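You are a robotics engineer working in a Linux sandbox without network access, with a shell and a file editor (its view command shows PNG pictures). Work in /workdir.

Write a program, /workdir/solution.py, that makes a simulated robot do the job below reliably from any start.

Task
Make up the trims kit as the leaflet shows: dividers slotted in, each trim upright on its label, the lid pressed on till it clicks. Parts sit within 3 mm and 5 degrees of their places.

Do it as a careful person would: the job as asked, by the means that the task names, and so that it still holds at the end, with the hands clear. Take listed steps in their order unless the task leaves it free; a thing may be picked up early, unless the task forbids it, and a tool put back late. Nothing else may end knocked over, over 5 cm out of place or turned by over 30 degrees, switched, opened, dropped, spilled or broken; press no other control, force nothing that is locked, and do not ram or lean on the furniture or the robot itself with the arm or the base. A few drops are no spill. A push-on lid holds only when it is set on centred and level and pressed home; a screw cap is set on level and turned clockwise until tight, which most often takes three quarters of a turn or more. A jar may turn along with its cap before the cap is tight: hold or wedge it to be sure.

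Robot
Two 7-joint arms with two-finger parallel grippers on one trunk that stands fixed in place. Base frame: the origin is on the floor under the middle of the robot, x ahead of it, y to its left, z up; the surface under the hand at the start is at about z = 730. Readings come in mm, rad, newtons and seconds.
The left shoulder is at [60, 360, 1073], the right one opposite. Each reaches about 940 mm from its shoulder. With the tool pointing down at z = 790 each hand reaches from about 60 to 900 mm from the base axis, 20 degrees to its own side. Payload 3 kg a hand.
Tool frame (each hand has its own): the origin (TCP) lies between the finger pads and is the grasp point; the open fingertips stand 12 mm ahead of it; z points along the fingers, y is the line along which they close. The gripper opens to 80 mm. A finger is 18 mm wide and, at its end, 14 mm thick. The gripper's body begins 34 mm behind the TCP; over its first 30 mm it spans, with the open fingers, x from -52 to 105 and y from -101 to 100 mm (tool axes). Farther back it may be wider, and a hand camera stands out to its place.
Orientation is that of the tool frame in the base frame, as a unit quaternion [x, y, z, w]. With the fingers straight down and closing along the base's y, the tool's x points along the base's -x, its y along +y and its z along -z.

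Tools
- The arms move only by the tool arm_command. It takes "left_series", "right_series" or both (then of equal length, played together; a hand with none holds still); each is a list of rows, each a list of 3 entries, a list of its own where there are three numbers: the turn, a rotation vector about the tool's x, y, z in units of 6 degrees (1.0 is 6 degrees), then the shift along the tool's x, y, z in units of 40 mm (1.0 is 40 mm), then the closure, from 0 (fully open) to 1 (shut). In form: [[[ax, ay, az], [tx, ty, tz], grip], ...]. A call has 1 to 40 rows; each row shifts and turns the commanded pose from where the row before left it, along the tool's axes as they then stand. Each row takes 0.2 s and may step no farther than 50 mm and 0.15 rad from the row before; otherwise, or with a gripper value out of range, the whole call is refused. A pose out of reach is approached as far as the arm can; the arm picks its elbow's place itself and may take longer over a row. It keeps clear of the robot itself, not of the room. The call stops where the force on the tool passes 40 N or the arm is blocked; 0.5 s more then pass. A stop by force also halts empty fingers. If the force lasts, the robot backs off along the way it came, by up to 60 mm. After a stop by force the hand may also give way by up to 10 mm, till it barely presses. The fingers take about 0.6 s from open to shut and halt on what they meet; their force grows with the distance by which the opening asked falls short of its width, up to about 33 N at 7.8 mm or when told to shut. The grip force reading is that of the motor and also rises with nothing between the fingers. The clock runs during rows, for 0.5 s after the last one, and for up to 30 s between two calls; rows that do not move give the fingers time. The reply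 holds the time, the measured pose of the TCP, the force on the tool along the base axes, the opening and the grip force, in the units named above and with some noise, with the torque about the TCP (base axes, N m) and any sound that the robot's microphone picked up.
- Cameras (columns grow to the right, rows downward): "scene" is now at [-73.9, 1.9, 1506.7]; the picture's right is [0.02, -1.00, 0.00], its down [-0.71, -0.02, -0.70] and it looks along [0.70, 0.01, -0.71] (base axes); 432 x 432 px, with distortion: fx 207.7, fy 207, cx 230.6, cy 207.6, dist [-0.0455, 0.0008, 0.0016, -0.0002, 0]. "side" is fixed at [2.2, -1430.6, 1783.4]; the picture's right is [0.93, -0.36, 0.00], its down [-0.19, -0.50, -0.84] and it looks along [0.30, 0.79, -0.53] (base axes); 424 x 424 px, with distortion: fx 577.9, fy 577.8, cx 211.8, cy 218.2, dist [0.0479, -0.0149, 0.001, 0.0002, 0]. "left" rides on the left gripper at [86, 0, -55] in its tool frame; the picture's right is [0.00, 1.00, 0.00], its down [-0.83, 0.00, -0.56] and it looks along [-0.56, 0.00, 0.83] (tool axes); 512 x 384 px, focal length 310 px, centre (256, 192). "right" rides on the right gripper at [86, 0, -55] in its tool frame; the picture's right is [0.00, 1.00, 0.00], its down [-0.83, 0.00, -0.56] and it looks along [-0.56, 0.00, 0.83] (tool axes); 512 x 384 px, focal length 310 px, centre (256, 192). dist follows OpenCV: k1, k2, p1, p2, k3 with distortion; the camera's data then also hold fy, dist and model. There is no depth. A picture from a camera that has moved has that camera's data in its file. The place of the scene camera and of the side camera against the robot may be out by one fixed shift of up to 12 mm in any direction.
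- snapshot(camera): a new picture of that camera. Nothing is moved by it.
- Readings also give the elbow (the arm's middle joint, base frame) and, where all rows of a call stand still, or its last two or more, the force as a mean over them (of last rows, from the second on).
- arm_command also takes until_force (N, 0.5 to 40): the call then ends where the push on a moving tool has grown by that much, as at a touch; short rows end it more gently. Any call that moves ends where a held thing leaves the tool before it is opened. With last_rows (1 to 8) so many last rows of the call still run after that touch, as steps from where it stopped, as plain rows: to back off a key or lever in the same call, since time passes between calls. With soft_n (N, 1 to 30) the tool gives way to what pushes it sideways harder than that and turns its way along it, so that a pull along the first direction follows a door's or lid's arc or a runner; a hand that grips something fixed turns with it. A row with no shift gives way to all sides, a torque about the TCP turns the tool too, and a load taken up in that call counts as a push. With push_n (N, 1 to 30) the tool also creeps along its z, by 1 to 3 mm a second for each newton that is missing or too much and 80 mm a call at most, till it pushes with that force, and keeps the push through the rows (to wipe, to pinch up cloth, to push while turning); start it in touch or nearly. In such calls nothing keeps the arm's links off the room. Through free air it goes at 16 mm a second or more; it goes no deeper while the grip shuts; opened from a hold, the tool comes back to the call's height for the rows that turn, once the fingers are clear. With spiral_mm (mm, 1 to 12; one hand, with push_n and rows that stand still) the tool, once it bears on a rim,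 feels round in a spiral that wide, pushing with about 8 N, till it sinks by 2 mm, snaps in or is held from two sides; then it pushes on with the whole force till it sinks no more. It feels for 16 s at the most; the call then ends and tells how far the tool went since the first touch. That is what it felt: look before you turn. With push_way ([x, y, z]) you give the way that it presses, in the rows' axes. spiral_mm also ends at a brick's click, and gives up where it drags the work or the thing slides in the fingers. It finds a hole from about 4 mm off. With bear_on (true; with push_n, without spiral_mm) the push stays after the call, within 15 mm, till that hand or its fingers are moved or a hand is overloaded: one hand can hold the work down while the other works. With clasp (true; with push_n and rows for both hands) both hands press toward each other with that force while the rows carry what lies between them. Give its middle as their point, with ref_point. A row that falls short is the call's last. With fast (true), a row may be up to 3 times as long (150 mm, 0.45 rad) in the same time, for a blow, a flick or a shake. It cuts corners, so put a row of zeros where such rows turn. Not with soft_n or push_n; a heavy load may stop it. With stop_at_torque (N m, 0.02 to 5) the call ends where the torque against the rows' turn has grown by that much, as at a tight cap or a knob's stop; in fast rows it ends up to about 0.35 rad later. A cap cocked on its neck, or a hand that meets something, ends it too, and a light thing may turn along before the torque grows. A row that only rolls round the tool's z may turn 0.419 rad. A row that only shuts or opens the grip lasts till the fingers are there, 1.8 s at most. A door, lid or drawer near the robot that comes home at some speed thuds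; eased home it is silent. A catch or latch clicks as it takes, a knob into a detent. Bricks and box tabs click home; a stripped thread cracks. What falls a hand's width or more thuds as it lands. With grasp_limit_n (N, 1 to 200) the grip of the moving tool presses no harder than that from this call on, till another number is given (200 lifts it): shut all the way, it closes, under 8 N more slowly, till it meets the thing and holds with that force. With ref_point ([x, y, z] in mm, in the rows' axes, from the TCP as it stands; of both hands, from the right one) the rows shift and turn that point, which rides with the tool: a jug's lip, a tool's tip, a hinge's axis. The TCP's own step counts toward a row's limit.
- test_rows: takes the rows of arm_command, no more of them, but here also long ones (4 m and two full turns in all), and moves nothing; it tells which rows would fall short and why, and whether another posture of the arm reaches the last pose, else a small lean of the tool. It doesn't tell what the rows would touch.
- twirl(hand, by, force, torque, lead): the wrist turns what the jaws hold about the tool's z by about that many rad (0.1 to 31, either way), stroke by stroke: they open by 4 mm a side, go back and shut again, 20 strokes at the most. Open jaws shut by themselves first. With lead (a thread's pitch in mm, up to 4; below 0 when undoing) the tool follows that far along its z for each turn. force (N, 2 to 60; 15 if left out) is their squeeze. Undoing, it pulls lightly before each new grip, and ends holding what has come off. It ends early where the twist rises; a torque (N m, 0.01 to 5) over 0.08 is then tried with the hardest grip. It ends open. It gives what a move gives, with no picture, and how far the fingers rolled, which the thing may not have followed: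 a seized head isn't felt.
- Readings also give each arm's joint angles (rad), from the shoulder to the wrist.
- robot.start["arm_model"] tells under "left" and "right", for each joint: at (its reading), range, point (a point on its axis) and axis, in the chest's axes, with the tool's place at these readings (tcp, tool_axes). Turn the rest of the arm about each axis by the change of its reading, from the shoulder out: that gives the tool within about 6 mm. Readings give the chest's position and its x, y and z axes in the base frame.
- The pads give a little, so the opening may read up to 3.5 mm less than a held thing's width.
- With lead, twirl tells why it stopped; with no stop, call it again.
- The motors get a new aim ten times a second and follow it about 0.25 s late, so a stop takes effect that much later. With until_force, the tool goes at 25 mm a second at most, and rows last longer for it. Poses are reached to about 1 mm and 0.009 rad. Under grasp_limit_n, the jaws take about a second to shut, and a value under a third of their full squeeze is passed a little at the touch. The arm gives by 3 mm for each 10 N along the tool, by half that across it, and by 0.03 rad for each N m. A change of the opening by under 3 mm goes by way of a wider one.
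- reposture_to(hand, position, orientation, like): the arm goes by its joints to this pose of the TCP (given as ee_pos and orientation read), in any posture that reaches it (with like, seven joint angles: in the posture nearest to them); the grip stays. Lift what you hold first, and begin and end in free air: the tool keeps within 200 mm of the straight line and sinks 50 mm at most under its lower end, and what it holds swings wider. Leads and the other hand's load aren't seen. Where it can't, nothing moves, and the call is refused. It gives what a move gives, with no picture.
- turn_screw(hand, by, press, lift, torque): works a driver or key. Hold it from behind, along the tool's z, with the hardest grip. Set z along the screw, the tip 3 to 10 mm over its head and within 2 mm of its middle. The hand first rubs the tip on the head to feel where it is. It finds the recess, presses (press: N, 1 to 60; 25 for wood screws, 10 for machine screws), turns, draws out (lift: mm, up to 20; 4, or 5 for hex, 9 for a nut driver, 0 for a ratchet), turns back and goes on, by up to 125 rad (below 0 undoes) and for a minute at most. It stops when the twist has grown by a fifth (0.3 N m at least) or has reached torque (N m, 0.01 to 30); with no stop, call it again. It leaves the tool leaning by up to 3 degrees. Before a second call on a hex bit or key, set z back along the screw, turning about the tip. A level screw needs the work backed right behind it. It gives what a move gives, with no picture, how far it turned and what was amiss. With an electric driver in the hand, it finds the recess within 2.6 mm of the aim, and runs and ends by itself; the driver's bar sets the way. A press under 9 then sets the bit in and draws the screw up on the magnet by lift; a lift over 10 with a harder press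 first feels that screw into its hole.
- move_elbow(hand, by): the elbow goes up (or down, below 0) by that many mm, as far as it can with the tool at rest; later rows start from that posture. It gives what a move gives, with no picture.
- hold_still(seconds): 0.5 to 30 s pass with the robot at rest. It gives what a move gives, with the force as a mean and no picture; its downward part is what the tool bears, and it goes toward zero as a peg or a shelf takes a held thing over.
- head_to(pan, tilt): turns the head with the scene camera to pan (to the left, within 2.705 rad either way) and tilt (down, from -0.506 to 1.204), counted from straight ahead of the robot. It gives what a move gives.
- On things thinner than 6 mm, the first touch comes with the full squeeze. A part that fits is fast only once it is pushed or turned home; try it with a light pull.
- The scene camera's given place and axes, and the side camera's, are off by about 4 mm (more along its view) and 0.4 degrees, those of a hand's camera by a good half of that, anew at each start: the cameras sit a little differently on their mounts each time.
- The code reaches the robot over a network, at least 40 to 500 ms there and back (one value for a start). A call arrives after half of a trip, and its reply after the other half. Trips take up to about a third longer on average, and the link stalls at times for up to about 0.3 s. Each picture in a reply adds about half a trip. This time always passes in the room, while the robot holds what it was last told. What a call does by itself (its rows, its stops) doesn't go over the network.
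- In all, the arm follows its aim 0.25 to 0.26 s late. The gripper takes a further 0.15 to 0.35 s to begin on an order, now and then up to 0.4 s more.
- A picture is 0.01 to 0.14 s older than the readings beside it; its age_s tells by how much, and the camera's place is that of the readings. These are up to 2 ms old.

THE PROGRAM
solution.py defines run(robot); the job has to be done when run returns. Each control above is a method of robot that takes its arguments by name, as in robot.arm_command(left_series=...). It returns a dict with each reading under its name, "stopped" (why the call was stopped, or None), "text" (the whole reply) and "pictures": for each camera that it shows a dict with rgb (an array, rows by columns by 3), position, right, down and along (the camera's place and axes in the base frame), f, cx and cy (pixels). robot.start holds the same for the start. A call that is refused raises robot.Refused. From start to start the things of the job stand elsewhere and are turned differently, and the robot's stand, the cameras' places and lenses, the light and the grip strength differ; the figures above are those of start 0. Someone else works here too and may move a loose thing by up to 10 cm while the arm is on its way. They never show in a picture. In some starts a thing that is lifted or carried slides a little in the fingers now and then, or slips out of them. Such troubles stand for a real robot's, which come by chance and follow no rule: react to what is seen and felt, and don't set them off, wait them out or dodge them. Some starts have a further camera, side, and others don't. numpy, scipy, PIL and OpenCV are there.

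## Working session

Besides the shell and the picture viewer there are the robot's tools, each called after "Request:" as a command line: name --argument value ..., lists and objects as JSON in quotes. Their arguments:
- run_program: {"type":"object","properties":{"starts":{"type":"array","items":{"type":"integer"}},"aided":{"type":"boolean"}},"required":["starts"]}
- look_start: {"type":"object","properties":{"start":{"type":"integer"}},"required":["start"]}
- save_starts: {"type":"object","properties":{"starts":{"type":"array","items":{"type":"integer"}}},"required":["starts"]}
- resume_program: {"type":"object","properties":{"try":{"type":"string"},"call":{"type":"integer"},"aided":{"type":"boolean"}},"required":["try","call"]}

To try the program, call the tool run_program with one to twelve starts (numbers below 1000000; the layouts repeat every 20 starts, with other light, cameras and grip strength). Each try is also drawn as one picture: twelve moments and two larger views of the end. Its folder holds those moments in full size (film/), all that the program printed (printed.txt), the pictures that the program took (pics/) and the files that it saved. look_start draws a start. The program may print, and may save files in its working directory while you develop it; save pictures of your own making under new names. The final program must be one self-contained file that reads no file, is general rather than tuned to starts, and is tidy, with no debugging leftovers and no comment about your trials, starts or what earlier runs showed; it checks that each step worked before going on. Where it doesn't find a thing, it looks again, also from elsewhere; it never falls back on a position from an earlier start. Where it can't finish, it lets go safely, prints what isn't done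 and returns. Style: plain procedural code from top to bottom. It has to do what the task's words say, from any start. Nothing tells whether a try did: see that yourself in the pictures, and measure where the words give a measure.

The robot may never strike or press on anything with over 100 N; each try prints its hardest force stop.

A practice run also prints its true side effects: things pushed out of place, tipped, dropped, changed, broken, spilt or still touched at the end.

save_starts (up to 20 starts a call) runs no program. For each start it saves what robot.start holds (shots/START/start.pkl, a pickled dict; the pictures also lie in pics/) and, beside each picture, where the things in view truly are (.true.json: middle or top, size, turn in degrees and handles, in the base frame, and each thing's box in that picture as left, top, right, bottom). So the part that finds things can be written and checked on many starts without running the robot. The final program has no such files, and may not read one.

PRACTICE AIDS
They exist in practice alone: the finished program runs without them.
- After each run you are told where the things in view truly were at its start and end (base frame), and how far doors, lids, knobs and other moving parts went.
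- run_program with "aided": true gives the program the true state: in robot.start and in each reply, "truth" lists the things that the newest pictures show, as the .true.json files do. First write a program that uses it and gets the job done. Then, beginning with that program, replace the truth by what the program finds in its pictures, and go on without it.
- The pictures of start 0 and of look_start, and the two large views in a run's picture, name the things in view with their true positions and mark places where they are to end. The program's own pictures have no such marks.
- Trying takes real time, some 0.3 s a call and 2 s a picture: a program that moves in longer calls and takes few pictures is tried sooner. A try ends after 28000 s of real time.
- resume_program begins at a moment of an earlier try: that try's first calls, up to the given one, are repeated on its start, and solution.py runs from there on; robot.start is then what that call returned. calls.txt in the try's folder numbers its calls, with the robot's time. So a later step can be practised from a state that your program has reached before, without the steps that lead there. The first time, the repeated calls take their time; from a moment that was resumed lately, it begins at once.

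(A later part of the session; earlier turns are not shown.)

```bash
cd /workdir; cat src/1_motion.py src/4_room.py
```

```text
"""Make up the trims kit: slot the dividers in, stand each trim on its label and press the lid on."""
from contextlib import suppress
from itertools import product
from types import SimpleNamespace

import cv2
import numpy as np
from scipy.optimize import least_squares
from scipy.spatial.transform import Rotation

cv2.setNumThreads(1)

# Lengths are in mm. A pose is a place and a 3 x 3 rotation, in the base frame unless said otherwise.
X, Y, Z = np.eye(3)
CHANCE = np.random.default_rng(0)
TABLE = 730.0
HANDS = ("left", "right")
SIDE = {"left": 1, "right": -1}
TIP = 12.5
DOWN = np.diag([-1.0, 1.0, -1.0])
PARKED = {hand: np.array([420.0, 520.0 * SIDE[hand], 970.0]) for hand in HANDS}
PARKED_JOINTS = [-0.42, -0.3, 0.0, 2.6, 0.0, 0.85, -0.42]
CAMERA_PLACE = np.array([86.0, 0.0, -55.0])
CAMERA_AXES = np.array([[0, 1, 0], [-0.8262, 0, -0.5634], [-0.5634, 0, 0.8262]])


class Mishap(Exception):
    """A step went wrong; it may be tried again."""


# ---------------------------------------------------------------- moving the arms

def rotation(vector):
    return Rotation.from_rotvec(vector).as_matrix()


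def rotvec(R):
    return Rotation.from_matrix(R).as_rotvec()


def turned(axis, degrees):
    return rotation(np.multiply.outer(np.radians(degrees), axis))


def degrees_between(R, other):
    return np.degrees(np.arccos(np.clip(((R * other).sum(axis=(-2, -1)) - 1) / 2, -1, 1)))


def attitude(yaw, lean=(0.0, 0.0)):
    """The tool pointing down, turned about the vertical and then leant about a level axis; in radians."""
    return rotation([lean[0], lean[1], 0]) @ rotation(yaw * Z) @ DOWN


def yaw_and_lean(R):
    up = -R[..., 2]
    lean = np.cross(Z, up) / np.sinc(np.arccos(up[..., 2:].clip(-1, 1)) / np.pi)
    flat = rotation(-lean) @ R @ DOWN
    return np.arctan2(flat[..., 1, 0], flat[..., 0, 0]), lean[..., :2]


def shoulder(hand):
    return np.array([60.0, 360.0 * SIDE[hand], 1073.0])


def easy_yaw(hand, p):
    """The yaw that leaves the wrist in the middle of its travel."""
    out = p - shoulder(hand)
    return np.arctan2(out[..., 1], out[..., 0]) - SIDE[hand] * np.pi / 4


def twist(hand, p, R):
    return (yaw_and_lean(R)[0] - easy_yaw(hand, p) + np.pi) % (2 * np.pi) - np.pi


def within_reach(hand, p, R, spare=0.0):
    back = shoulder(hand) - p + 207 * R[..., 2]
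    along = (back * R[..., 2]).sum(axis=-1)
    stretch = np.hypot(np.sqrt((back ** 2).sum(axis=-1) - along ** 2) - 88, along)
    return (stretch < 706 - spare) & (stretch > 240) & (np.abs(twist(hand, p, R)) < np.radians(146))


def tool(job, hand):
    return np.array(job.reply[hand + "_ee_pos"], float), Rotation.from_quat(job.reply[hand + "_orientation"]).as_matrix()


def gap_of(job, hand):
    return job.reply[hand + "_finger_gap"]


def line(hand, start, goal, step=35.0, turn=0.135):
    """Poses along a straight line, easing in and out, that turn the wrist the way that it has room to go."""
    (yaw0, lean0), (yaw1, lean1) = ((easy_yaw(hand, p) + twist(hand, p, R), yaw_and_lean(R)[1]) for p, R in (start, goal))
    shift = goal[0] - start[0]
    count = int(max(np.linalg.norm(shift) / step, np.hypot(yaw1 - yaw0, 1.1 * np.linalg.norm(lean1 - lean0)) / turn)) + 1
    shares = np.r_[0.4, np.ones(count), 0.5, 0.15] if count > 2 else np.ones(count)
    return [(start[0] + s * shift, attitude(yaw0 + s * (yaw1 - yaw0), lean0 + s * (lean1 - lean0)))
            for s in np.cumsum(shares) / shares.sum()]


def rows_for(job, hand, poses):
    return [[(np.degrees(rotvec(R0.T @ R1)) / 6).tolist(), (R0.T @ (p1 - p0) / 40).tolist(), job.grip[hand]]
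            for (p0, R0), (p1, R1) in zip([tool(job, hand)] + poses, poses)]


def play(job, paths, **options):
    """Run each hand along its poses. False if the options' feeling for a touch ended the move."""
    series = {hand: rows_for(job, hand, poses) for hand, poses in paths.items()}
    count = max(len(rows) for rows in series.values())
    for hand, rows in series.items():
        rows += [[[0, 0, 0], [0, 0, 0], job.grip[hand]]] * (count - len(rows))
    for first in range(0, count, 40):
        job.reply = job.robot.arm_command(**{hand + "_series": rows[first:first + 40] for hand, rows in series.items()}, **options)
        job.clicked |= any(word in job.reply["text"].partition("heard")[2] for word in ("snap", "click"))
        check_load(job)
        if job.reply["stopped"] and options:
            return False
        if job.reply["stopped"]:
            raise Mishap(job.reply["stopped"])
    return True


def check_load(job):
    """Notice when the fingers have lost what they held; it is then looked for a little way back along the carry."""
    load = job.load
    if load and gap_of(job, load.hand) < 0.5 * load.width:
        job.load = None
        (here, R), thing = tool(job, load.hand), load.thing
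        back = (load.plan.p - here)[:2]
        thing.p = np.r_[here[:2] + back * 80 / max(80, np.linalg.norm(back)), TABLE + thing.half[2]]
        thing.R, thing.rests, thing.lost = R @ load.R, thing.rests_after_fall, True
        with suppress(Mishap):
            set_gap(job, load.hand, load.width)
        raise Mishap(f"the {thing.name} slipped out of the fingers")


def glide(job, hand, p, R, step=25.0, **options):
    return play(job, {hand: line(hand, tool(job, hand), (p, R), step)}, **options)


def shift(job, hand, by, step=20.0, **options):
    p, R = tool(job, hand)
    return glide(job, hand, p + by, R, step, **options)


def steer(job, hand, p, R, **options):
    """Go to a near pose and take out what the arm is then still off by."""
    for _ in range(4):
        here = tool(job, hand)
        if np.linalg.norm(p - here[0]) < 0.45 and degrees_between(R, here[1]) < 0.25:
            break
        if not glide(job, hand, p, R, 5.0 if options else 15.0, **options):
            return False
    return True


def set_gap(job, hand, gap):
    grip = float(np.clip(1 - gap / 80, 0, 1))
    if grip != job.grip[hand]:
        job.grip[hand] = grip
        play(job, {hand: [tool(job, hand)]})


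def arm_can(job, hand, poses):
    """Ask the robot whether the hand can go through these poses from where it is."""
    take_turn(job, hand)
    path = [step for a, b in zip([tool(job, hand)] + poses, poses) for step in line(hand, a, b, 400.0, 1.2)]
    return "fall short" not in job.robot.test_rows(**{hand + "_series": rows_for(job, hand, path)})["text"]


# ---------------------------------------------------------------- keeping clear of things

def block(x0, x1, y0, y1, z0, z1, pitch=1000.0):
    """Points on the surface of a box; just its corners unless a pitch is given."""
    spans = ((x0, x1), (y0, y1), (z0, z1))
    grid = np.stack(np.meshgrid(*(np.linspace(a, b, 2 + int(abs(b - a) / pitch)) for a, b in spans)), axis=-1).reshape(-1, 3)
    return grid[(grid[:, :, None] == np.array(spans)).any(axis=(1, 2))]


def finger_blocks(gap, margin=0.0, pitch=1000.0):
    parts = ((9, 14.3, -5, TIP), (10, 21, -16, -5), (12, 26, -34, -16))
    return [block(-half - margin, half + margin, side * (gap / 2 - margin / 2), side * (gap / 2 + thick + margin),
                  back, front + margin, pitch) for half, thick, back, front in parts for side in (1, -1)]


BODY = np.concatenate([block(-22, 22, -101, 101, -50, -34, 14), block(-32, 32, -103, 103, -100, -50, 22),
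                       block(-52, -28, -17, 17, -80, -44, 13), block(70, 107, -22, 22, -85, -46, 13),
                       block(30, 70, -20, 20, -85, -56, 20), block(-48, 48, -48, 48, -250, -100, 45),
                       [mark[0] for mark in outline(-22, 22, -101, 101, -34, pitch=4)]])


def hand_points(gap, load=None):
    """Points on the hand and on what it holds, in the tool frame."""
    parts = [BODY, *finger_blocks(gap, pitch=8.0)]
    if load:
        (a, b, c) = load.thing.half
        parts.append(load.p + block(-a, a, -b, b, -c, c, max(a, b) / 5 + 6) @ load.R.T)
    return np.concatenate(parts)


def standing_about(job, *but):
    """The things outside the case whose place is known, other than these and the one in the hand."""
    left_out = (*but, job.load and job.load.thing)
    return [thing for thing in job.things
            if thing.p is not None and not thing.lost and not thing.home and all(thing is not one for one in left_out)]


def in_parts(job, graze=0.0):
    """The things about, with the hollow case, the lid and the racks' posts as their parts; a finger may graze a post by so much."""
    boxes = [(job.case, (0, 0, -23), (125, 69, 3)), (job.lid, (0, 0, -8), (127.5, 71.5, 6)), (job.lid, (0, 0, 0), (30, 8, 14))]
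    boxes += [(job.case, *wall) for side in (1, -1) for wall in (((0, 67 * side, 0), (125, 2.5, 26)), ((123 * side, 0, 0), (2.5, 69, 26)))]
    boxes += [(job.case, (one.slot[0], 0, 0), (2.5, 65, 20) if one.slot[1] else (121, 2.5, 20)) for one in job.dividers if one.home]
    boxes += [(board, (x, y + side * span, 10), np.subtract((8.5, 6, 6), graze))
              for board in job.boards for (x, y), span in zip(RACK, (90, 40, 40, 40)) for side in (1, -1)]
    return standing_about(job, job.case, job.lid) + [
        SimpleNamespace(name="part", p=thing.p + thing.R @ middle, R=thing.R, half=np.array(half), shape=thing.shape)
        for thing, middle, half in boxes if thing.p is not None]


def clearance(things, points, places, turns):
    """For each tool pose, how far the points stay from the table and the things."""
    world = (places[:, None] + points @ turns.transpose(0, 2, 1)).astype(np.float32)
    room = world[..., 2].min(axis=1) - TABLE
    for thing in things:
        near = np.flatnonzero(distance_to(thing, places) < 260)
        low = world[near, :, 2].min(axis=0, initial=np.inf) < thing.p[2] + np.abs(thing.R[2]) @ thing.half + 45
        if low.any():
            room[near] = np.minimum(room[near], distance_to(thing, world[near][:, low]).min(axis=1))
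    return room


def free_shift(points, others, margin, wanted):
    """The shortest wanted shift along the table that takes the points no closer to the others than the margin, or than they are."""
    gaps = sorted(((distance_to(other, points).min(), other) for other in others), key=lambda gap: gap[0])
    for offset in sorted((np.array([x, y, 0.0]) for x in range(-200, 101, 10) for y in range(-200, 201, 10)), key=np.linalg.norm):
        swept = points + np.linspace(1, 0, 15, endpoint=False)[:, None, None] * offset
        if all(distance_to(other, swept).min() > min(margin, gap - 0.5) for gap, other in gaps if gap < 300) and wanted(offset):
            return offset
    return None


def take_turn(job, hand):
    """One hand works at a time; the other one gets out of its way."""
    if job.busy not in (None, hand):
        park(job, job.busy)
    job.busy = hand


def travel(job, hand, p, R):
    """Go up, across above everything and down to the pose."""
    take_turn(job, hand)
    start = tool(job, hand)
    load = job.load if job.load and job.load.hand == hand else None
    points = hand_points(gap_of(job, hand), load)
    for height in range(835, 1000, 25):
        over_start, over_goal = (np.r_[place[:2], max(height, place[2])] for place in (start[0], p))
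        across = line(hand, (over_start, start[1]), (over_goal, R), 32.0 if load else 44.0)
        places, turns = (np.array(column) for column in zip(*across))
        lowest = (places[:, 2:] + turns[:, 2] @ points.T).min()
        if lowest > RIM + 12 and clearance(standing_about(job), points, places, turns).min() > 12:
            break
    up = line(hand, start, (over_start, start[1]), 25.0) if over_start[2] > start[0][2] else []
    down = line(hand, (over_goal, R), (p, R), 25.0) if over_goal[2] > p[2] else []
    play(job, {hand: up + across + down})


def elbow_swing(job, hand):
    return abs(job.reply[hand + "_joint angles"][2])


def park(job, hand):
    """Take the hand aside and, if its elbow has wandered round, give the arm its easy posture again."""
    travel(job, hand, PARKED[hand], DOWN)
    if elbow_swing(job, hand) > 0.7 and np.linalg.norm(tool(job, hand)[0] - PARKED[hand]) < 50:
        with suppress(job.robot.Refused):
            job.reply = job.robot.reposture_to(hand=hand, position=PARKED[hand].tolist(), orientation=[0, 1, 0, 0], like=PARKED_JOINTS)
    job.busy = None


# ---------------------------------------------------------------- looking

def aim_view(job, view):
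    """Give the view its camera's place, from the tool's pose and the camera's mount as far as it is known."""
    (p, R), mount = view.tool, job.mount[view.hand]
    view.eye = p + R @ (CAMERA_PLACE + mount[:3])
    view.axes = CAMERA_AXES @ (R @ rotation(np.radians(mount[3:]))).T
    return view


def photograph(job, hand):
    picture = job.robot.snapshot(camera=hand)["pictures"][hand]
    rgb = np.asarray(picture["rgb"])
    return aim_view(job, SimpleNamespace(hand=hand, rgb=rgb, focal=picture["f"], centre=(np.array(rgb.shape[1::-1]) - 1) / 2,
                                         tool=tool(job, hand), gap=gap_of(job, hand)))


def prepare(job, view, target=None):
    """Make the picture ready for matching, without the fingers, their load and trims that may hide the target."""
    blockers = finger_blocks(view.gap, 2.5)
    if job.load and job.load.hand == view.hand and target is not job.load.thing:
        blockers += [job.load.p + corners @ job.load.R.T for corners in job.load.thing.opaque]
    blockers = [view.tool[0] + corners @ view.tool[1].T for corners in blockers]
    if target and not (job.load and target is job.load.thing):
        blockers += [hull_of(other) for other in standing_about(job, target) if other.shape.turned
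                     and 30 < (other.p - view.eye) @ view.axes[2] < (target.p - view.eye) @ view.axes[2]]
    return hide(develop(view, job.wood[view.hand]), blockers)


def look(job, hand, target=None):
    return prepare(job, photograph(job, hand), target)


def survey(job):
    """Pictures of the whole table from both hands."""
    if job.busy:
        park(job, job.busy)
    views = []
    for x, pitch, right_y, left_y in ((420, 15, -480, 160), (420, 15, -160, 480), (560, 10, 0, 570),
                                      (560, 10, -320, 280), (710, 0, -480, 160), (710, 0, -160, 480)):
        goals = {hand: (np.array([x, y, 985.0]), turned(Y, pitch) @ DOWN) for hand, y in zip(HANDS, (left_y, right_y))}
        play(job, {hand: line(hand, tool(job, hand), goal, 44.0) for hand, goal in goals.items()})
        views += [photograph(job, hand) for hand in HANDS]
    play(job, {hand: line(hand, tool(job, hand), (PARKED[hand], DOWN), 44.0) for hand in HANDS})
    for hand in HANDS:
        middles = [tones_of(view.rgb)[60:260, 60:450, 1:].reshape(-1, 2) for view in views if view.hand == hand]
        job.wood.setdefault(hand, np.median(np.concatenate(middles), axis=0))
    job.survey.clear()
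    job.survey.extend(prepare(job, view) for view in views)
    return job.survey


def look_at(job, hand, target, distance, wrist=0.0, slant=15.0):
    """A picture of the target from about that far, with the wrist turned and the sight line slanted by about so many degrees."""
    leans = np.radians([(a, b) for a in range(-36, 37, 9) for b in range(-36, 37, 9) if np.hypot(a, b) < 42])
    options = [(attitude(easy_yaw(hand, target) + np.radians(wrist * share), lean), distance + more,
                (1 - share) * 90 + np.degrees(np.linalg.norm(lean)) * 0.6 + more / 4)
               for lean in leans for share in (1, 0.6, 0) for more in (0, 50, 110)]
    turns, distances, cost = (np.array(column) for column in zip(*options))
    sight = turns @ CAMERA_AXES[2]
    places = target - sight * distances[:, None] - turns @ CAMERA_PLACE
    cost += np.abs(np.degrees(np.arccos(-sight[:, 2])) - slant)
    usable = np.flatnonzero(within_reach(hand, places, turns, 10) & (places[:, 2] > RIM + 55) & (places[:, 2] < 1030))
    points = hand_points(gap_of(job, hand), job.load if job.load and job.load.hand == hand else None)
    for i in usable[np.argsort(cost[usable])][:40]:
        if clearance(standing_about(job), points, places[i:i + 1], turns[i:i + 1])[0] > 30 and arm_can(job, hand, [(places[i], turns[i])]):
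            travel(job, hand, places[i], turns[i])
            return [look(job, hand)]
    return []


def convincing(job, views, thing, fit, doubt=0.0):
    """Whether the fit is good, and no trim of the same make has tones that suit it better; `doubt` is what its tones may fall short."""
    rivals = [match(views, other.shape, fit.p[None], fit.R[None], 0)[1][0] - doubt for other in job.things
              if other is not thing and other.shape.turned and np.array_equal(other.half, thing.half)]
    return (fit.edges > 0.36 and fit.tones > max([0.22 - doubt * fit.edges] + rivals) and fit.share > 0.12
            and (not thing.shape.turned or outline_share(views, thing, fit) > 0.75))


def off_board(job, p):
    """How far p lies beyond the nearest board's edge, below zero over the board, and the way out across that edge."""
    steps = []
    for board in (board for board in job.boards if board.p is not None):
        local = ((p - board.p) @ board.R)[:2]
        beyond = np.abs(local) - board.half[:2]
        steps.append((beyond.max(), board.R[:, beyond.argmax()] * np.sign(local[beyond.argmax()])))
    return min(steps, key=lambda step: step[0], default=(np.inf, X))


def borne_out(job, thing, fit):
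    """False if the fit has the lid cut into the case, or a trim tilted or at the wrong height where it has only one level to rest on."""
    if thing is job.lid:
        return distance_to(job.case, fit.p + block(-125, 125, -69, 69, -3, -3, 20) @ fit.R.T).min() > -4
    if not thing.shape.turned or any(board.p is None for board in job.boards):
        return True
    beyond = off_board(job, fit.p)[0]
    level = BOARD if beyond < 0 else TABLE
    return abs(beyond) < 25 or any(abs(tilt_of(fit.R) - tilt) < 4 and abs(fit.p[2] - level - height) < 2 for tilt, height in thing.rests)


def groove_at_top(views, tin, p, R):
    """By how much more the views show the tin's groove near its top than near its foot."""
    return np.subtract(*match(showing(views, tin, p), tin.groove, np.array([p, p]), R @ turned(X, (0, 180)), 0)[0])


def ends_swapped(job, trim, views, p, R):
    """Whether a fit has taken the trim's foot for its top. A lying tin shows that by its groove, a standing one does not.

    Of two like ends the top is the same as before, else the one away from a board that the trim toppled off, else the nearer one."""
    tilt_before = 0 if trim.R is None else tilt_of(trim.R)
    if trim.groove:
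        return groove_at_top(views, trim, p, R) < 0 if tilt_of(R) > 60 else tilt_before > 135
    beyond, outward = off_board(job, p)
    top = trim.R[:, 2] if tilt_before > 60 else outward if 0 < beyond < 60 else -p
    return trim.two_ended and tilt_of(R) > 60 and R[:2, 2] @ top[:2] < 0


def case_reversed(case, views, p, R):
    """Whether a fit has the case end for end. It stands the same way round as before, unless its labels clearly say otherwise."""
    as_fitted, other_way = match(showing(views, case, p), case.shape, np.array([p, p]), R @ turned(Z, (0, 180)), 0)[1]
    return other_way - as_fitted > 0.13 * np.sign(R[:, 0] @ case.R[:, 0])


def finds(job, thing, views):
    """Where the thing may be in these views, away from the known things that it cannot stand on."""
    may_lie_on = job.case if thing is job.lid and thing.lost else None
    others = [other for other in standing_about(job, thing, may_lie_on) if (other.name == "board") == (thing.name == "board")]
    return sorted(search(views, thing, others), key=lambda fit: -fit.quality)


def recognise(job, thing, views):
    """Bring the thing's pose up to date from these views, wherever it is in them; False if it isn't there."""
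    def best():
        return max(fits, key=lambda fit: fit.quality * (1 if borne_out(job, thing, fit) else 0.7))

    near = showing(views, thing, thing.p) if thing.p is not None and not thing.lost else []
    fits = [fit for fit in refit(near, thing, (thing.p, thing.R)) if convincing(job, near, thing, fit, 0.1)] if near else []
    if not fits or np.linalg.norm(best().p - thing.p) > (6 if thing.shape.turned else 2.5):
        fits += [fit for fit in finds(job, thing, views) if convincing(job, showing(views, thing, fit.p), thing, fit)]
    if not fits:
        return False
    if thing is job.lid:
        # One view leaves the lid's height and tilt unsure, so earlier ones count too while it has not moved.
        unmoved = near and np.linalg.norm(best().p - thing.p) < 6 and abs(best().R[:, 0] @ thing.R[:, 1]) < 0.035
        job.lid_views = showing(job.lid_views + views if unmoved else views, thing, best().p)
        if unmoved:
            fits = refit(job.lid_views, thing, (thing.p, thing.R))
    p, R = best().p, best().R
    if thing.shape.turned and ends_swapped(job, thing, views, p, R):
        R = R @ turned(X, 180)
    if thing is job.case and case_reversed(thing, views, p, R):
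        R = R @ turned(Z, 180)
    thing.p, thing.R, thing.lost = p, R, False
    return True


def find_again(job, hand, thing):
    """Look for a thing that isn't where it was: round its last place, all over the table, and closely at the likeliest find."""
    def seen_near(p, by):
        return p is not None and any(recognise(job, thing, look_at(job, by, p, 310, wrist, 33)) for wrist in (0, 100, -100))

    thing.lost = True
    if not (seen_near(thing.p, hand) or recognise(job, thing, survey(job))
            or any(seen_near(fit.p, nearest_hand(fit)) for fit in finds(job, thing, job.survey)[:1])):
        raise Mishap(f"the {thing.name} is nowhere to be seen")


def in_case(job, x, y, z):
    return np.r_[(job.case.p + job.case.R @ (x, y, 0))[:2], z]


def seat_of(job, divider):
    return in_case(job, divider.slot[0], 0, CASE_FLOOR + 20), job.case.R @ turned(Z, divider.slot[1])


def dropped_in(job, views, divider, others):
    """The fit of a dropped divider that lies in the open or, half hidden, has fallen some way into a slot; else None."""
    for reach in (120, 200):
        fit = search_dropped(views, divider, others, reach)
        if fit and fit.edges > 0.62 and fit.tones > 0.3 and fit.share > 0.7:
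            return fit
    p, R = seat_of(job, divider)
    fits = [polish(views, divider.sides, (p + 20 * Z, R), (3, 2, 2, 3, 2, 2), R)]
    fits += [polish(views, divider.shape, (seat_of(job, one)[0], R @ turned(Z, skew)), (1, 1, 1, 0, 0, 1))
             for one in job.dividers if one.name == divider.name and not one.home for skew in (-9, 0, 9)]
    return max((fit for fit in fits if fit.quality > 0.14), key=lambda fit: fit.quality, default=None)


def find_dropped(job, divider):
    """Find a dropped divider in views from three sides: round its last place, the case and the likeliest find on the whole table."""
    others = [one for one in job.dividers if one.p is not None and not one.lost]
    for place in [divider.p] * (divider.p is not None) + [job.case.p, None]:
        divider.p = job.case.p if place is None else place
        if place is None:
            divider.p = getattr(search_dropped(survey(job), divider, others, 900), "p", divider.p)
        views = [view for wrist in (0, 100, -100) for view in look_at(job, nearest_hand(divider), divider.p, 300, wrist, 30)]
        recognise(job, job.case, views)
        fit = dropped_in(job, views, divider, others)
        if fit:
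            divider.p, divider.R = fit.p, fit.R
            return
    raise Mishap(f"the {divider.name} is nowhere to be seen")


def calibrate(job, views, tolerance):
    """Work out how each camera sits on its hand, from how the case appears in these views; False if they do not agree."""
    case, sights = job.case, []
    for view in showing(views, case, case.p):
        fit = polish([view], case.shape, (case.p, case.R), (4, 4, 4, 0.4, 0.4, 0.8), blurs=(3,) * 4 + (2,) * 4 + (1,) * 4 + (0,) * 12)
        if fit.share > 0.5 and fit.edges > 0.55:
            sights.append((view, view.axes @ (fit.p - view.eye), view.axes @ fit.R, fit.share * 220 / np.linalg.norm(fit.p - view.eye)))

    def misfit(unknowns):
        job.mount = dict(zip(HANDS, unknowns[:12].reshape(2, 6)))
        p, R = case.p + np.r_[unknowns[12:14], 0], turned(Z, unknowns[14]) @ case.R
        errors = [0.2 * unknowns[:12] / np.tile(np.repeat([2.5, 0.25], 3), 2)]
        for view, seen_p, seen_R, weight in sights:
            aim_view(job, view)
            errors += [weight * (view.eye + seen_p @ view.axes - p), weight * np.degrees(rotvec(view.axes.T @ seen_R @ R.T)) * (1, 1, 2)]
        return np.concatenate(errors)

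    counts = [sum(view.hand == hand and not any(view is old for old in job.survey) for view, *_ in sights) for hand in HANDS]
    if min(counts) < 1 or sum(counts) < 4:
        return False
    solved = least_squares(misfit, np.zeros(15)).x
    errors = misfit(solved)[12:]
    case.p, case.R = case.p + np.r_[solved[12:14], 0], turned(Z, solved[14]) @ case.R
    for view in job.survey:
        aim_view(job, view)
    return np.abs(errors).max() < tolerance


def check_cameras(job):
    """Survey the table, take the likeliest find for the case, and calibrate the cameras on it from several sides."""
    for tolerance in (1.0, 1.3, 1.7, 2.2):
        job.mount = {hand: np.zeros(6) for hand in HANDS}
        fit = max(search(survey(job), job.case, []), key=lambda one: one.quality, default=None)
        if fit:
            job.case.p, job.case.R = fit.p, fit.R
            recognise(job, job.leaflet, job.survey)
            views = [view for hand in HANDS for wrist in (100, 0, -100) for view in look_at(job, hand, fit.p - 20 * Z, 220, wrist * SIDE[hand])]
            if calibrate(job, job.survey + views, tolerance):
                return
    raise Mishap("the cameras could not be checked against the case")


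def find_in_rack(job, divider, place):
    """Whether the survey shows the divider at that place of a rack on one of the boards."""
    for board in job.boards:
        if board.p is not None:
            p, R = board.p + board.R @ (*place, 24), board.R @ turned(Z, 90)
            if match(showing(job.survey, divider, p), divider.shape, p[None], R[None], 1)[0][0] > 0.22:
                divider.p, divider.R = p, R
                return True
    return False


def take_stock(job):
    """Find everything on the table in the latest survey, the plainest things first."""
    job.lid_views = []
    for thing in (job.case, job.leaflet, job.lid, *job.boards):
        recognise(job, thing, job.survey)
    for divider, place in zip(job.dividers, RACK):
        if not divider.home and not divider.lost and not find_in_rack(job, divider, place):
            recognise(job, divider, job.survey)
    missed = [thing for thing in job.things if thing.shape.turned and not thing.home and not recognise(job, thing, job.survey)]
    for trim in missed:
        recognise(job, trim, job.survey)
```

```bash
cd /workdir; cat src/5_handling.py
```

```text
# ---------------------------------------------------------------- picking up and putting down

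HOVER = 55.0
# A grasp may span a thing's height, feel on for what it lies on, and lead straight to the case or to the other hand.
USUAL = dict(endwise=False, sink=0.0, direct=False, to_hand_over=False)


def nearest_hand(thing):
    return "left" if thing.p is not None and thing.p[1] > 0 else "right"


def best_plan(job, options, hands, obstacles):
    """The cheapest option that a hand can reach, from a hover behind it, without touching anything; a place that has failed costs more."""
    if not options:
        return None
    places, turns, gaps, sinks, cost = (np.array([getattr(option, key) for option in options]) for key in ("p", "R", "gap", "sink", "cost"))
    sunk = places + sinks[:, None] / 2 * turns[..., 2]
    cost = cost + sum(120 * (np.linalg.norm((places - miss)[:, :2], axis=1) < 11) for miss in job.misses)
    reach = np.array([[hand in option.hands for option in options] & within_reach(hand, places, turns)
                      & within_reach(hand, places - HOVER * turns[..., 2], turns) for hand in hands])
    room = np.zeros(len(options))
    for gap in np.unique(gaps):
        some = np.flatnonzero((gaps == gap) & reach.any(axis=0))
        room[some] = np.minimum(clearance(obstacles, np.concatenate(finger_blocks(gap, pitch=8.0)), places[some], turns[some]),
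                                clearance(obstacles, BODY, sunk[some], turns[some]))
    cost = np.array([cost - 2 * room.clip(0, 14) + 0.06 * degrees_between(turns, tool(job, hand)[1]) + 12 * (hand != job.busy)
                     + 4 * np.abs(twist(hand, places, turns)) + 15 * ~within_reach(hand, places, turns, 20) for hand in hands])
    cost[~(reach & (room > 2))] = np.inf
    for _ in range(12):
        h, i = np.unravel_index(cost.argmin(), cost.shape)
        if np.isinf(cost[h, i]):
            break
        if arm_can(job, hands[h], [(places[i] - HOVER * turns[i][:, 2], turns[i]), (places[i], turns[i])]):
            options[i].hand = hands[h]
            return options[i]
        cost[h, (degrees_between(turns, turns[i]) < 12) & (np.linalg.norm(places - places[i], axis=1) < 70)] = np.inf
    return None


def option(p, R, gap, cost=0.0, hands=HANDS, **more):
    return SimpleNamespace(p=p, R=R, gap=gap, cost=cost, hands=hands, **{**USUAL, **more})


def hover_over(job, thing, grasps):
    """Choose a grasp and hover behind it until a fresh look finds the thing where that grasp expects it; None if there is no grasp."""
    last = None
    for _ in range(7):
        if thing.lost or thing.p is None:
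            find_again(job, nearest_hand(thing), thing)
            last = None
        plan = best_plan(job, grasps(job, thing), HANDS, standing_about(job, thing))
        if not plan:
            return None
        if last and last.hand == plan.hand and np.linalg.norm(plan.p - last.p) < 14 and degrees_between(plan.R, last.R) < 20:
            return plan
        travel(job, plan.hand, plan.p - HOVER * plan.R[:, 2], plan.R)
        set_gap(job, plan.hand, plan.gap)
        thing.lost = not recognise(job, thing, [look(job, plan.hand, thing)])
        last = plan
    raise Mishap(f"the {thing.name} could not be pinned down")


def close_on(job, thing, plan):
    """From the hover, close the fingers on the thing; the result tells how it sits in the hand."""
    hand, back = plan.hand, -HOVER * plan.R[:, 2]
    width = 2 * thing.half[2] if plan.endwise else thing.width
    set_gap(job, hand, plan.gap)
    glide(job, hand, plan.p + 0.65 * back, plan.R)
    if not steer(job, hand, plan.p, plan.R, until_force=4) and np.linalg.norm(tool(job, hand)[0] - plan.p) > 2.5:
        job.misses.append(plan.p)
        shift(job, hand, back)
        raise Mishap(f"the fingers met something on the way to the {thing.name}")
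    if plan.sink:
        shift(job, hand, plan.sink * plan.R[:, 2], 1.5, until_force=3)
    set_gap(job, hand, 0)
    if not max(0.5 * width, width - 4.5) < gap_of(job, hand) < width + 2:
        job.misses.append(plan.p)
        set_gap(job, hand, plan.gap)
        shift(job, hand, back)
        raise Mishap(f"the fingers did not close on the {thing.name}")
    p, R = tool(job, hand)
    held = R.T @ thing.R
    if not plan.endwise:
        held = turned(Y, np.degrees(np.arctan2(-held[0, 2], -held[2, 2]))) @ DOWN @ turned(Z, 180 * (held[1, 1] < 0))
    return SimpleNamespace(hand=hand, thing=thing, p=R.T @ (thing.p - p) * (1, 0, 1), R=held, width=width, plan=plan)


def grasp(job, thing, plan):
    job.load = close_on(job, thing, plan)
    shift(job, plan.hand, 12 * Z, 4.0)


def feel_load(job, view):
    """Measure from the picture how a trim really sits between the fingers."""
    load = job.load
    if not load.thing.shape.turned:
        return
    p, R = view.tool
    views = [prepare(job, view, load.thing)]
    fits = [polish(views, load.thing.shape, (p + R @ load.p, R @ load.R), (1.5 * loose, 0.3, 1.5 * loose, 0, 2.5 * loose, 0), R,
                   (3, 3, 2, 2, 2, 2) + (1,) * 7) for loose in (0.4, 1.5, 3.5)]
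    fit = max(fits, key=lambda one: one.merit + 0.08 * (one is fits[0]))
    seen_p, seen_R = R.T @ (fit.p - p), R.T @ fit.R
    if fit.edges > 0.3 and (np.linalg.norm(seen_p - load.p) > 2.5 or degrees_between(seen_R, load.R) > 3):
        load.p, load.R = seen_p, seen_R
    if load.thing.groove and load.plan.direct and groove_at_top(views, load.thing, fit.p, fit.R) < -0.15:
        load.R = load.R @ turned(X, 180)


def let_go(job, gap):
    """Ease off any push, open the fingers, note where the thing is left and draw back along the tool."""
    load, job.load = job.load, None
    p, R = tool(job, load.hand)
    load.thing.p, load.thing.R = p + R @ load.p, R @ load.R
    push = job.reply[load.hand + "_force"][2]
    if push > 8:
        shift(job, load.hand, 0.25 * push * Z, 3.0, until_force=40)
    set_gap(job, load.hand, gap)
    start = tool(job, load.hand)
    clear, hover = ((start[0] - far * R[:, 2], R) for far in (21, HOVER))
    play(job, {load.hand: line(load.hand, start, clear, 6.0) + line(load.hand, clear, hover, 20.0)})


def put_back(job):
    """Set the load down where it was taken from."""
    plan = job.load.plan
    travel(job, plan.hand, plan.p + 45 * Z, plan.R)
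    glide(job, plan.hand, plan.p - 3 * Z, plan.R, 5.0, until_force=6)
    let_go(job, plan.gap)


def free_spots(job, hands):
    """Bare places on the table within easy reach of one of these hands, each with what speaks against it."""
    spots = np.array([(x, y, TABLE + 10) for x in range(370, 700, 30) for y in range(-390, 421, 30)])
    room = np.min([distance_to(other, spots) for other in standing_about(job)], axis=0)
    easy = np.any([np.linalg.norm((spots - shoulder(hand))[:, :2], axis=1) < 680 for hand in hands], axis=0)
    cost = 0.1 * np.linalg.norm(spots - job.case.p, axis=1) + 0.03 * np.linalg.norm(spots - tool(job, job.load.hand)[0], axis=1) - room.clip(0, 90)
    cost += sum(40 * (np.linalg.norm(spots - stop, axis=1) < 50) for stop in job.load.thing.stops)
    ranked = [(spots[i], cost[i]) for i in np.argsort(cost) if easy[i] and room[i] > 35]
    return [(spot, cost) for spot, cost in ranked[:70] if min(wood_share(job.survey, spot, radius) for radius in (15, 45)) > 0.75]


def set_down(job, ways, takers):
    """Put the load on a free spot in one of those ways, so that one of the takers can take it up afresh."""
    hand, thing = job.load.hand, job.load.thing
    shift(job, hand, 40 * Z)
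    feel_load(job, photograph(job, hand))
    spots = [one for one in free_spots(job, takers) if within_reach(hand, one[0], attitude(easy_yaw(hand, one[0])), 30)]
    for _ in range(4):
        plan = best_plan(job, ways(job, thing, spots[:12]), [hand], standing_about(job))
        if not plan:
            break
        travel(job, hand, plan.p + 25 * Z - 45 * plan.R[:, 2], plan.R)
        view = photograph(job, hand)
        feel_load(job, view)
        if wood_share([prepare(job, view)], plan.spot, 28 if thing.shape.turned else 65) > 0.7:
            glide(job, hand, plan.p + 12 * Z, plan.R)
            glide(job, hand, plan.p - 5 * Z, plan.R, 2.5, until_force=2.5)
            thing.stops.append(plan.spot)
            return let_go(job, plan.gap)
        spots = [one for one in spots if np.linalg.norm(one[0] - plan.spot) > 70]
    put_back(job)
    raise Mishap(f"there is no room to set the {thing.name} down")


def hover_over_case(job, tool_poses):
    """Carry the load over the case until a fresh look finds the case unmoved; then the tool pose to aim for."""
    load = job.load
    for _ in range(5):
        poses = [pose for pose in tool_poses() if within_reach(load.hand, *pose)]
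        if not poses:
            put_back(job)
            raise Mishap("the case has got out of reach")
        p, R = min(poses, key=lambda pose: abs(twist(load.hand, *pose) - 0.5 * twist(load.hand, *tool(job, load.hand))))
        lowest = (hand_points(gap_of(job, load.hand), load) @ R[2]).min()
        travel(job, load.hand, np.r_[p[:2], RIM + 12 - lowest], R)
        view = photograph(job, load.hand)
        feel_load(job, view)
        if not recognise(job, job.case, [prepare(job, view)]):
            find_again(job, load.hand, job.case)
            continue
        aim = min(tool_poses(), key=lambda pose: degrees_between(pose[1], R))
        if np.linalg.norm((aim[0] - p)[:2]) < 10 and degrees_between(aim[1], R) < 5:
            return aim
    raise Mishap("the case could not be pinned down")


def poses_to_set(job, x, y, z, yaw):
    """The two tool poses that put the load level at that place of the case, either way round."""
    turns = [job.case.R @ turned(Z, yaw + half_turn) @ job.load.R.T for half_turn in (0, 180)]
    return [(in_case(job, x, y, z) - R @ job.load.p, R) for R in turns]


def feel_for_seat(job):
    """Bear down lightly with the load and circle until it drops in."""
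    hand = job.load.hand
    p, R = tool(job, hand)
    play(job, {hand: [(p, R)] * 2}, push_n=9, spiral_mm=8, push_way=(R.T @ -Z).tolist())


def fingertips_onto(job, hand, top, force, yaws=(0, 90, 180, 270)):
    """Bring the shut fingers straight down on a point until they push with that force; the height where they stop."""
    turns = [job.case.R @ turned(Z, yaw) @ DOWN for yaw in yaws]
    R = min(turns, key=lambda R: degrees_between(R, tool(job, hand)[1]) + 360 * ~within_reach(hand, top + TIP * Z, R))
    travel(job, hand, np.r_[top[:2], RIM + HOVER], R)
    set_gap(job, hand, 0)
    steer(job, hand, np.r_[top[:2], max(top[2], DIVIDER_TOP) + TIP + 9], R, until_force=5)
    glide(job, hand, top + (TIP - 8) * Z, R, 3.0, until_force=force)
    return tool(job, hand)[0][2] - TIP
```

```bash
cd /workdir; sed -n 1,330p src/6_job.py
```

```text
# ---------------------------------------------------------------- the case

def case_in_reach(job, offset, spare):
    """Whether, with the case shifted so, some hand reaches every cell, and the hand by the rack every slot."""
    def reaches(hand, x, y, spare):
        p = in_case(job, x, y, DIVIDER_TOP) + offset
        return within_reach(hand, p, attitude(easy_yaw(hand, p)), spare)

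    return (all(reaches(nearest_hand(job.lid), x, y, spare) for x in SLOTS for y in (-15, 15))
            and all(any(reaches(hand, x, y, spare) for hand in HANDS) for x in CELL_X for y in (-CELL_Y, CELL_Y)))


def rim_grasps(job, case):
    places = [(x, y, 0) for x in (-91, -30, 30, 91) for y in (-67.5, 67.5)] + [(x, y, 90) for x in (-123.5, 123.5) for y in (-33, 33)]
    return [option(in_case(job, x, y, RIM + TIP - 5.5), case.R @ turned(Z, yaw + half_turn) @ DOWN, 18.0, np.hypot(x, y) / 8)
            for x, y, yaw in places for half_turn in (0, 180)]


def slide_case(job, clear_of=None):
    """Slide the case by its rim, the shortest free way, to where all of it is in reach and it is well clear of that thing."""
    case = job.case
    plan = hover_over(job, case, rim_grasps)

    def far_enough(offset):
        return (case_in_reach(job, offset, 18) and within_reach(plan.hand, plan.p + offset, plan.R)
                and (not clear_of or distance_to(case, clear_of.p - offset) > distance_to(case, clear_of.p) + 35))

    offset = plan and free_shift(case.p + block(-125, 125, -69, 69, -22, -10, 10) @ case.R.T, standing_about(job, case), 8, far_enough)
    if offset is None:
        raise Mishap("there is no free way to slide the case")
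    if glide(job, plan.hand, plan.p, plan.R, 5.0, until_force=4):
        set_gap(job, plan.hand, 0)
        if gap_of(job, plan.hand) > 1.5:
            shift(job, plan.hand, offset, 5.0, until_force=9)
            case.p = case.p + (tool(job, plan.hand)[0] - plan.p) * (1, 1, 0)
    set_gap(job, plan.hand, plan.gap)
    shift(job, plan.hand, HOVER * Z)
    if not recognise(job, case, [look(job, plan.hand)]):
        find_again(job, plan.hand, case)
    if not case_in_reach(job, np.zeros(3), 4):
        raise Mishap("the case did not come along")


def pick_up(job, thing, grasps):
    """Take the thing. Where no grasp seems free, see afresh what stands about it, and slide the case if that is in the way."""
    if job.busy and elbow_swing(job, job.busy) > 1.4:
        park(job, job.busy)
    if not case_in_reach(job, np.zeros(3), 4):
        slide_case(job)
    plan = hover_over(job, thing, grasps)
    if not plan:
        survey(job)
        take_stock(job)
        find_again(job, nearest_hand(thing), thing)
        plan = hover_over(job, thing, grasps)
    if not plan and distance_to(job.case, thing.p) < 130:
        with suppress(Mishap):
            slide_case(job, thing)
        plan = hover_over(job, thing, grasps)
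    if not plan:
        thing.lost = True
        raise Mishap(f"no hand can get at the {thing.name}")
    grasp(job, thing, plan)


# ---------------------------------------------------------------- the dividers

MEETING = np.array([540.0, 0.0, 900.0])


def hands_for_slots(job):
    return [hand for hand in HANDS if within_reach(hand, job.case.p, attitude(easy_yaw(hand, job.case.p)))]


def divider_grasps(job, divider):
    """From above; a short one a little off its middle, so that the fingers miss the long one that it crosses."""
    turns = [divider.R @ turned(Z, half_turn) @ DOWN for half_turn in (0, 180)]
    along = 13.5 if divider.slot[1] else 0
    return [option(divider.p + 15 * Z + along * R[:, 0], R, gap, 18 - gap, hands_for_slots(job), direct=True)
            for R in turns for gap in (17.0, 11.0)]


def other_hand(hand):
    return HANDS[1 - HANDS.index(hand)]


def spans_across(divider, middle, R, roll, cost, givers):
    """Grasps of a dropped divider by its two long edges; one near an end leaves room for the other hand to take it."""
    p = middle - (TIP + 3.5 - 20 * abs(np.sin(roll))) * R[:, 2]
    along, options = np.linalg.norm(middle - divider.p), []
    for gap in 40 * np.cos(roll) + np.array([14, 8]):
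        options.append(option(p, R, gap, cost + 200 + 0.3 * along - gap, endwise=True, sink=9.0))
        if 50 < along < 75 and abs(roll) < 0.2:
            options.append(option(p, R, gap, cost + 120 - gap, givers, endwise=True, sink=9.0, to_hand_over=True))
    return options


def pinches_on(divider, middle, R, roll, cost, takers):
    """Grasps of a dropped divider by a long edge; one on the top edge, not too near an end, leads straight to the slot."""
    along, side, options = np.linalg.norm(middle - divider.p), -np.sign(R[:, 2] @ divider.R[:, 2]), []
    for out, gap in product((15, 22), (17.0, 11.0)):
        p = middle + side * 15 * divider.R[:, 2] - (out - 15) * R[:, 2]
        gap += (32.5 - out) * np.tan(abs(roll)) // 2 * 2
        options.append(option(p, R, gap, cost + 200 + 0.3 * along + 2 * out - gap))
        if side > 0 and along < 0.62 * divider.half[0]:
            options.append(option(p, R, gap, cost + 0.5 * along + 2 * out - gap, takers, direct=True))
    return options


def dropped_grasps(job, divider):
    """Grasps from all sides of a divider that lies anyhow."""
    takers, options = hands_for_slots(job), []
    places = np.r_[13.5, 26, np.arange(divider.half[0] - 13, 35, -13)]
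    for quarter, half_turn, roll in product(range(4), (0, 180), range(-30, 31, 10)):
        R = divider.R @ turned(X, 90 * quarter) @ turned(Z, half_turn) @ DOWN @ turned(X, roll)
        grasps, hands = (spans_across, [other_hand(hand) for hand in takers]) if quarter % 2 else (pinches_on, takers)
        for x in np.r_[places, -places] if R[2, 2] < -0.6 else ():
            options += grasps(divider, divider.p + x * divider.R[:, 0], R, np.radians(roll), abs(roll) + 0.3 * tilt_of(-R), hands)
    return options


def ways_to_lay_flat(job, divider, spots):
    """Tool poses that lay the held divider on a spot, or stand it there so aslant that it falls flat."""
    load = job.load
    points, options = hand_points(gap_of(job, load.hand), load), []
    for yaw in range(0, 360, 30):
        R = turned(Z, yaw) @ DOWN @ turned(X, 0 if load.plan.endwise else 26)
        span = np.outer(np.linspace(-1, 1, 9), R @ load.R[:, 0] * divider.half[0])
        for spot, cost in spots:
            room = min(distance_to(other, spot + span).min() for other in standing_about(job))
            if room > 40 and (spot + span)[:, 0].min() > 335:
                p = np.r_[(spot - R @ load.p)[:2], TABLE + 3 - (points @ R[2]).min()]
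                options.append(option(p, R, load.width + 20, cost - min(room, 80), spot=spot))
    return options


def hand_over(job, divider):
    """Hold the spanned divider aslant in front of the robot, for the other hand to take it by its top edge."""
    giver, taker = job.load.hand, other_hand(job.load.hand)
    turns = [turned(X, -45 * SIDE[taker]) @ turned(Z, half_turn) @ job.load.R.T for half_turn in (0, 180)]
    R = min(turns, key=lambda R: R[2, 2])
    travel(job, giver, MEETING - R @ job.load.p, R)
    p, R = tool(job, giver)
    divider.p, divider.R = p + R @ job.load.p, R @ job.load.R
    beyond = (divider.p - p) @ divider.R[:, 0]
    plan = option(divider.p + divider.R @ (np.sign(beyond) * max(80 - abs(beyond), 14), 0, 15), divider.R @ DOWN, 32.0, hand=taker)
    if abs(twist(taker, plan.p, plan.R)) > np.pi / 2:
        plan.R = plan.R @ turned(Z, 180)
    try:
        glide(job, taker, plan.p - 2 * HOVER * plan.R[:, 2], plan.R, 40.0)
        taken = close_on(job, divider, plan)
    except Mishap:
        glide(job, taker, PARKED[taker], DOWN, 40.0)
        raise
    spot, _ = (free_spots(job, [taker]) or [(job.load.plan.p, 0)])[0]
    taken.plan = option(spot + 25 * Z, attitude(easy_yaw(taker, spot)), plan.gap, hand=taker, direct=True)
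    let_go(job, 60)
    job.load = taken
    park(job, giver)
    job.busy = taker


def drag_clear(job, divider):
    """Drag a divider that lies flat, with the fingertips on its face, to where a hand can span it; False if there is no way."""
    others, (length, thickness, height) = in_parts(job), divider.half
    level = attitude(np.arctan2(divider.R[1, 0], divider.R[0, 0]))
    spans = [np.r_[(divider.p + x * level[:, 0])[:2], TABLE + TIP] + hand_points(60) @ level.T for x in (-55, 55)]
    presses = [option(divider.p + x * divider.R[:, 0] + (TIP + 8) * Z, turned(Z, yaw) @ level, 0.0, abs(x) / 3, sink=10.0)
               for x in length * np.linspace(-0.7, 0.7, 7) for yaw in range(0, 360, 10)]
    plan = abs(divider.R[2, 1]) > 0.9 and best_plan(job, presses, HANDS, others)
    if not plan:
        return False

    def roomy(offset):
        return (offset.any() and within_reach(plan.hand, plan.p + offset, plan.R) and (divider.p + offset)[0] > 330 + length
                and any(all(distance_to(other, span + offset).min() > 8 for other in others) for span in spans))

    face = divider.p + block(-length, length, 0, 0, -height, height, 10) @ divider.R.T + thickness * Z
    in_the_way = [other for other in others if other.name != "board" or face[:, 2].max() < BOARD]
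    offset = free_shift(np.r_[face, plan.p - 6 * Z + BODY @ plan.R.T], in_the_way, 1, roomy)
    if offset is None:
        return False
    travel(job, plan.hand, plan.p + HOVER * Z, plan.R)
    set_gap(job, plan.hand, 0)
    glide(job, plan.hand, plan.p - 12 * Z, plan.R, 4.0, until_force=3)
    p, R = tool(job, plan.hand)
    play(job, {plan.hand: [(p, R)] * 3 + line(plan.hand, (p, R), (p + offset, R), 7.0)}, push_n=5)
    divider.p = divider.p + tool(job, plan.hand)[0] - p
    shift(job, plan.hand, HOVER * Z)
    return True


def retrieve(job, divider):
    """One move with a dropped divider; True once a hand holds it, or it has fallen into its slot."""
    find_dropped(job, divider)
    seat, slot = seat_of(job, divider)
    if np.linalg.norm(divider.p - seat) < 8 and abs(divider.R[:, 1] @ slot[:, 1]) > 0.998 and divider.R[2, 2] > 0:
        return True
    options, from_case = dropped_grasps(job, divider), distance_to(job.case, divider.p)
    plan = best_plan(job, options, HANDS, in_parts(job))
    if not plan and from_case > 8 and drag_clear(job, divider):
        return False
    plan = plan or best_plan(job, options, HANDS, in_parts(job, 3.0))
    if not plan and 8 < from_case < 130:
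        slide_case(job, divider)
        return False
    if not plan:
        raise Mishap(f"no hand can get at the {divider.name}")
    travel(job, plan.hand, plan.p - HOVER * plan.R[:, 2], plan.R)
    grasp(job, divider, plan)
    if plan.to_hand_over:
        hand_over(job, divider)
    return True


def enter_case(job, p, R):
    """Dip the divider's nearer end into the case, slide it up to its wall and level it; then both ends are in.

    If it meets something, how far it has pushed the case tells how it sits off in the fingers."""
    load, hand = job.load, job.load.hand
    half_length, slot = load.thing.half[0], (load.thing.slot[0], 0, RIM)
    along = R @ load.R[:, 0]
    along *= np.sign(along @ (shoulder(hand) - p))
    level = p + (RIM - 8 - CASE_FLOOR) * Z
    pivot = np.r_[(level + R @ load.p + half_length * along)[:2], RIM]
    tip = rotation(np.cross(Z, along) * 11 / half_length)
    dipped, push, play_in_slot = pivot + tip @ (level - pivot), 0.4 + half_length / 60, 1.1

    def gets_to(place, turn, force):
        return any(glide(job, hand, place, turn, 3.0, until_force=force) for _ in range(2))

    glide(job, hand, dipped - 5 * along + 20 * Z, tip @ R)
    near_end_in = gets_to(dipped - 5 * along, tip @ R, 3)
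    if (near_end_in and gets_to(dipped + (push + play_in_slot) * along, tip @ R, 12)
            and gets_to(level + (push - 0.3) * along, R, 3)):
        return p + push * along
    shift(job, hand, 30 * Z, 8.0)
    before = in_case(job, *slot)
    recognise(job, job.case, [look(job, hand)])
    pushed = (in_case(job, *slot) - before) @ along
    off = 5 if not near_end_in else min(pushed - push, 8) if pushed > 0.8 else -4
    load.p = load.p + off * along @ R
    raise Mishap(f"the {load.thing.name} caught on the case")


def slot_divider(job, divider):
    """Lower the divider into its slot by feel. One that sticks part way is pressed down, since it would lift the case."""
    x, yaw = divider.slot
    if not job.load and not divider.home:
        if not divider.lost:
            pick_up(job, divider, divider_grasps)
        elif not retrieve(job, divider):
            return False
    if job.load and not job.load.plan.direct:
        set_down(job, ways_to_lay_flat, [other_hand(hand) for hand in hands_for_slots(job)])
        return False
    seated = False
    if job.load:
        hand = job.load.hand
        p, R = hover_over_case(job, lambda: poses_to_set(job, x, 0, CASE_FLOOR + 20, yaw))
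        p = enter_case(job, p, R)
        glide(job, hand, p - 6 * Z, R, 5.0, until_force=9)
        if tool(job, hand)[0][2] > p[2] + 12:
            feel_for_seat(job)
        seated = abs(tool(job, hand)[0][2] - p[2]) < 1.5
    note_slotted(job, divider, True)
    if job.load:
        let_go(job, 12)
    if not seated and not press_divider(job, divider):
        note_slotted(job, divider, False)
        raise Mishap(f"the {divider.name} is not right down in its slot")
    return True


def note_slotted(job, divider, slotted):
    divider.home, divider.lost = slotted, not slotted
    job.case.shape = case_shape([one.slot for one in job.dividers if one.home])


def press_divider(job, divider):
    """Press a divider down near both ends and feel whether its top is then at the right height."""
    x, yaw = divider.slot
    hand = job.busy if job.busy in hands_for_slots(job) else nearest_hand(job.case)
    for tolerance in (1.5, 1.5, 3.0):
        if not recognise(job, job.case, [look(job, hand)]):
            find_again(job, hand, job.case)
        heights = [fingertips_onto(job, hand, in_case(job, x + along * (yaw == 0), along * (yaw != 0), DIVIDER_TOP), 16, (yaw + 90, yaw - 90))
                   for along in (0.65 * divider.half[0], -0.65 * divider.half[0])]
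        shift(job, hand, 45 * Z)
        if np.abs(np.array(heights) - DIVIDER_TOP).max() < tolerance:
            return True
    return False


# ---------------------------------------------------------------- the trims

# The fingers fit a cell only at this angle to its sides, and only down to this height round the widest trims.
CELL_ANGLE = 39.5
LOWEST_TIP = CASE_FLOOR + 28.5


def cell_of(job, trim, z):
    return in_case(job, CELL_X[trim.cell[0]], CELL_Y * trim.cell[1], z)


def cell_turns(job):
    return [job.case.R @ turned(Z, yaw + half_turn) @ DOWN for yaw in (CELL_ANGLE, -CELL_ANGLE) for half_turn in (0, 180)]


def lowest_tip(trim):
    return LOWEST_TIP - (17 - trim.half[0]) * 0.7


def hands_for_cell(job, trim):
    return [hand for hand in HANDS if any(within_reach(hand, cell_of(job, trim, DIVIDER_TOP), R) for R in cell_turns(job))]


def endwise_grasps(trim):
    """Grasps by the two ends, for a trim that lies alongside something."""
    heading = np.degrees(np.arctan2(trim.R[1, 2], trim.R[0, 2]))
    turns = [turned(Z, heading + quarter) @ DOWN @ turned(Y, slant) for quarter in (90, -90) for slant in range(-45, 46, 15)]
    return [option(trim.p - back * R[:, 2], R, 2 * trim.half[2] + spare, 300 + 0.4 * tilt_of(-R) + back - spare, endwise=True)
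            for R in turns for back in (0, 4, 8, 12) for spare in (16, 9)]


def trim_grasps(job, trim):
    """Grasps by the top that can go straight into the cell, and deeper or slanted ones for a stop on the way."""
    radius, _, top = trim.half
```

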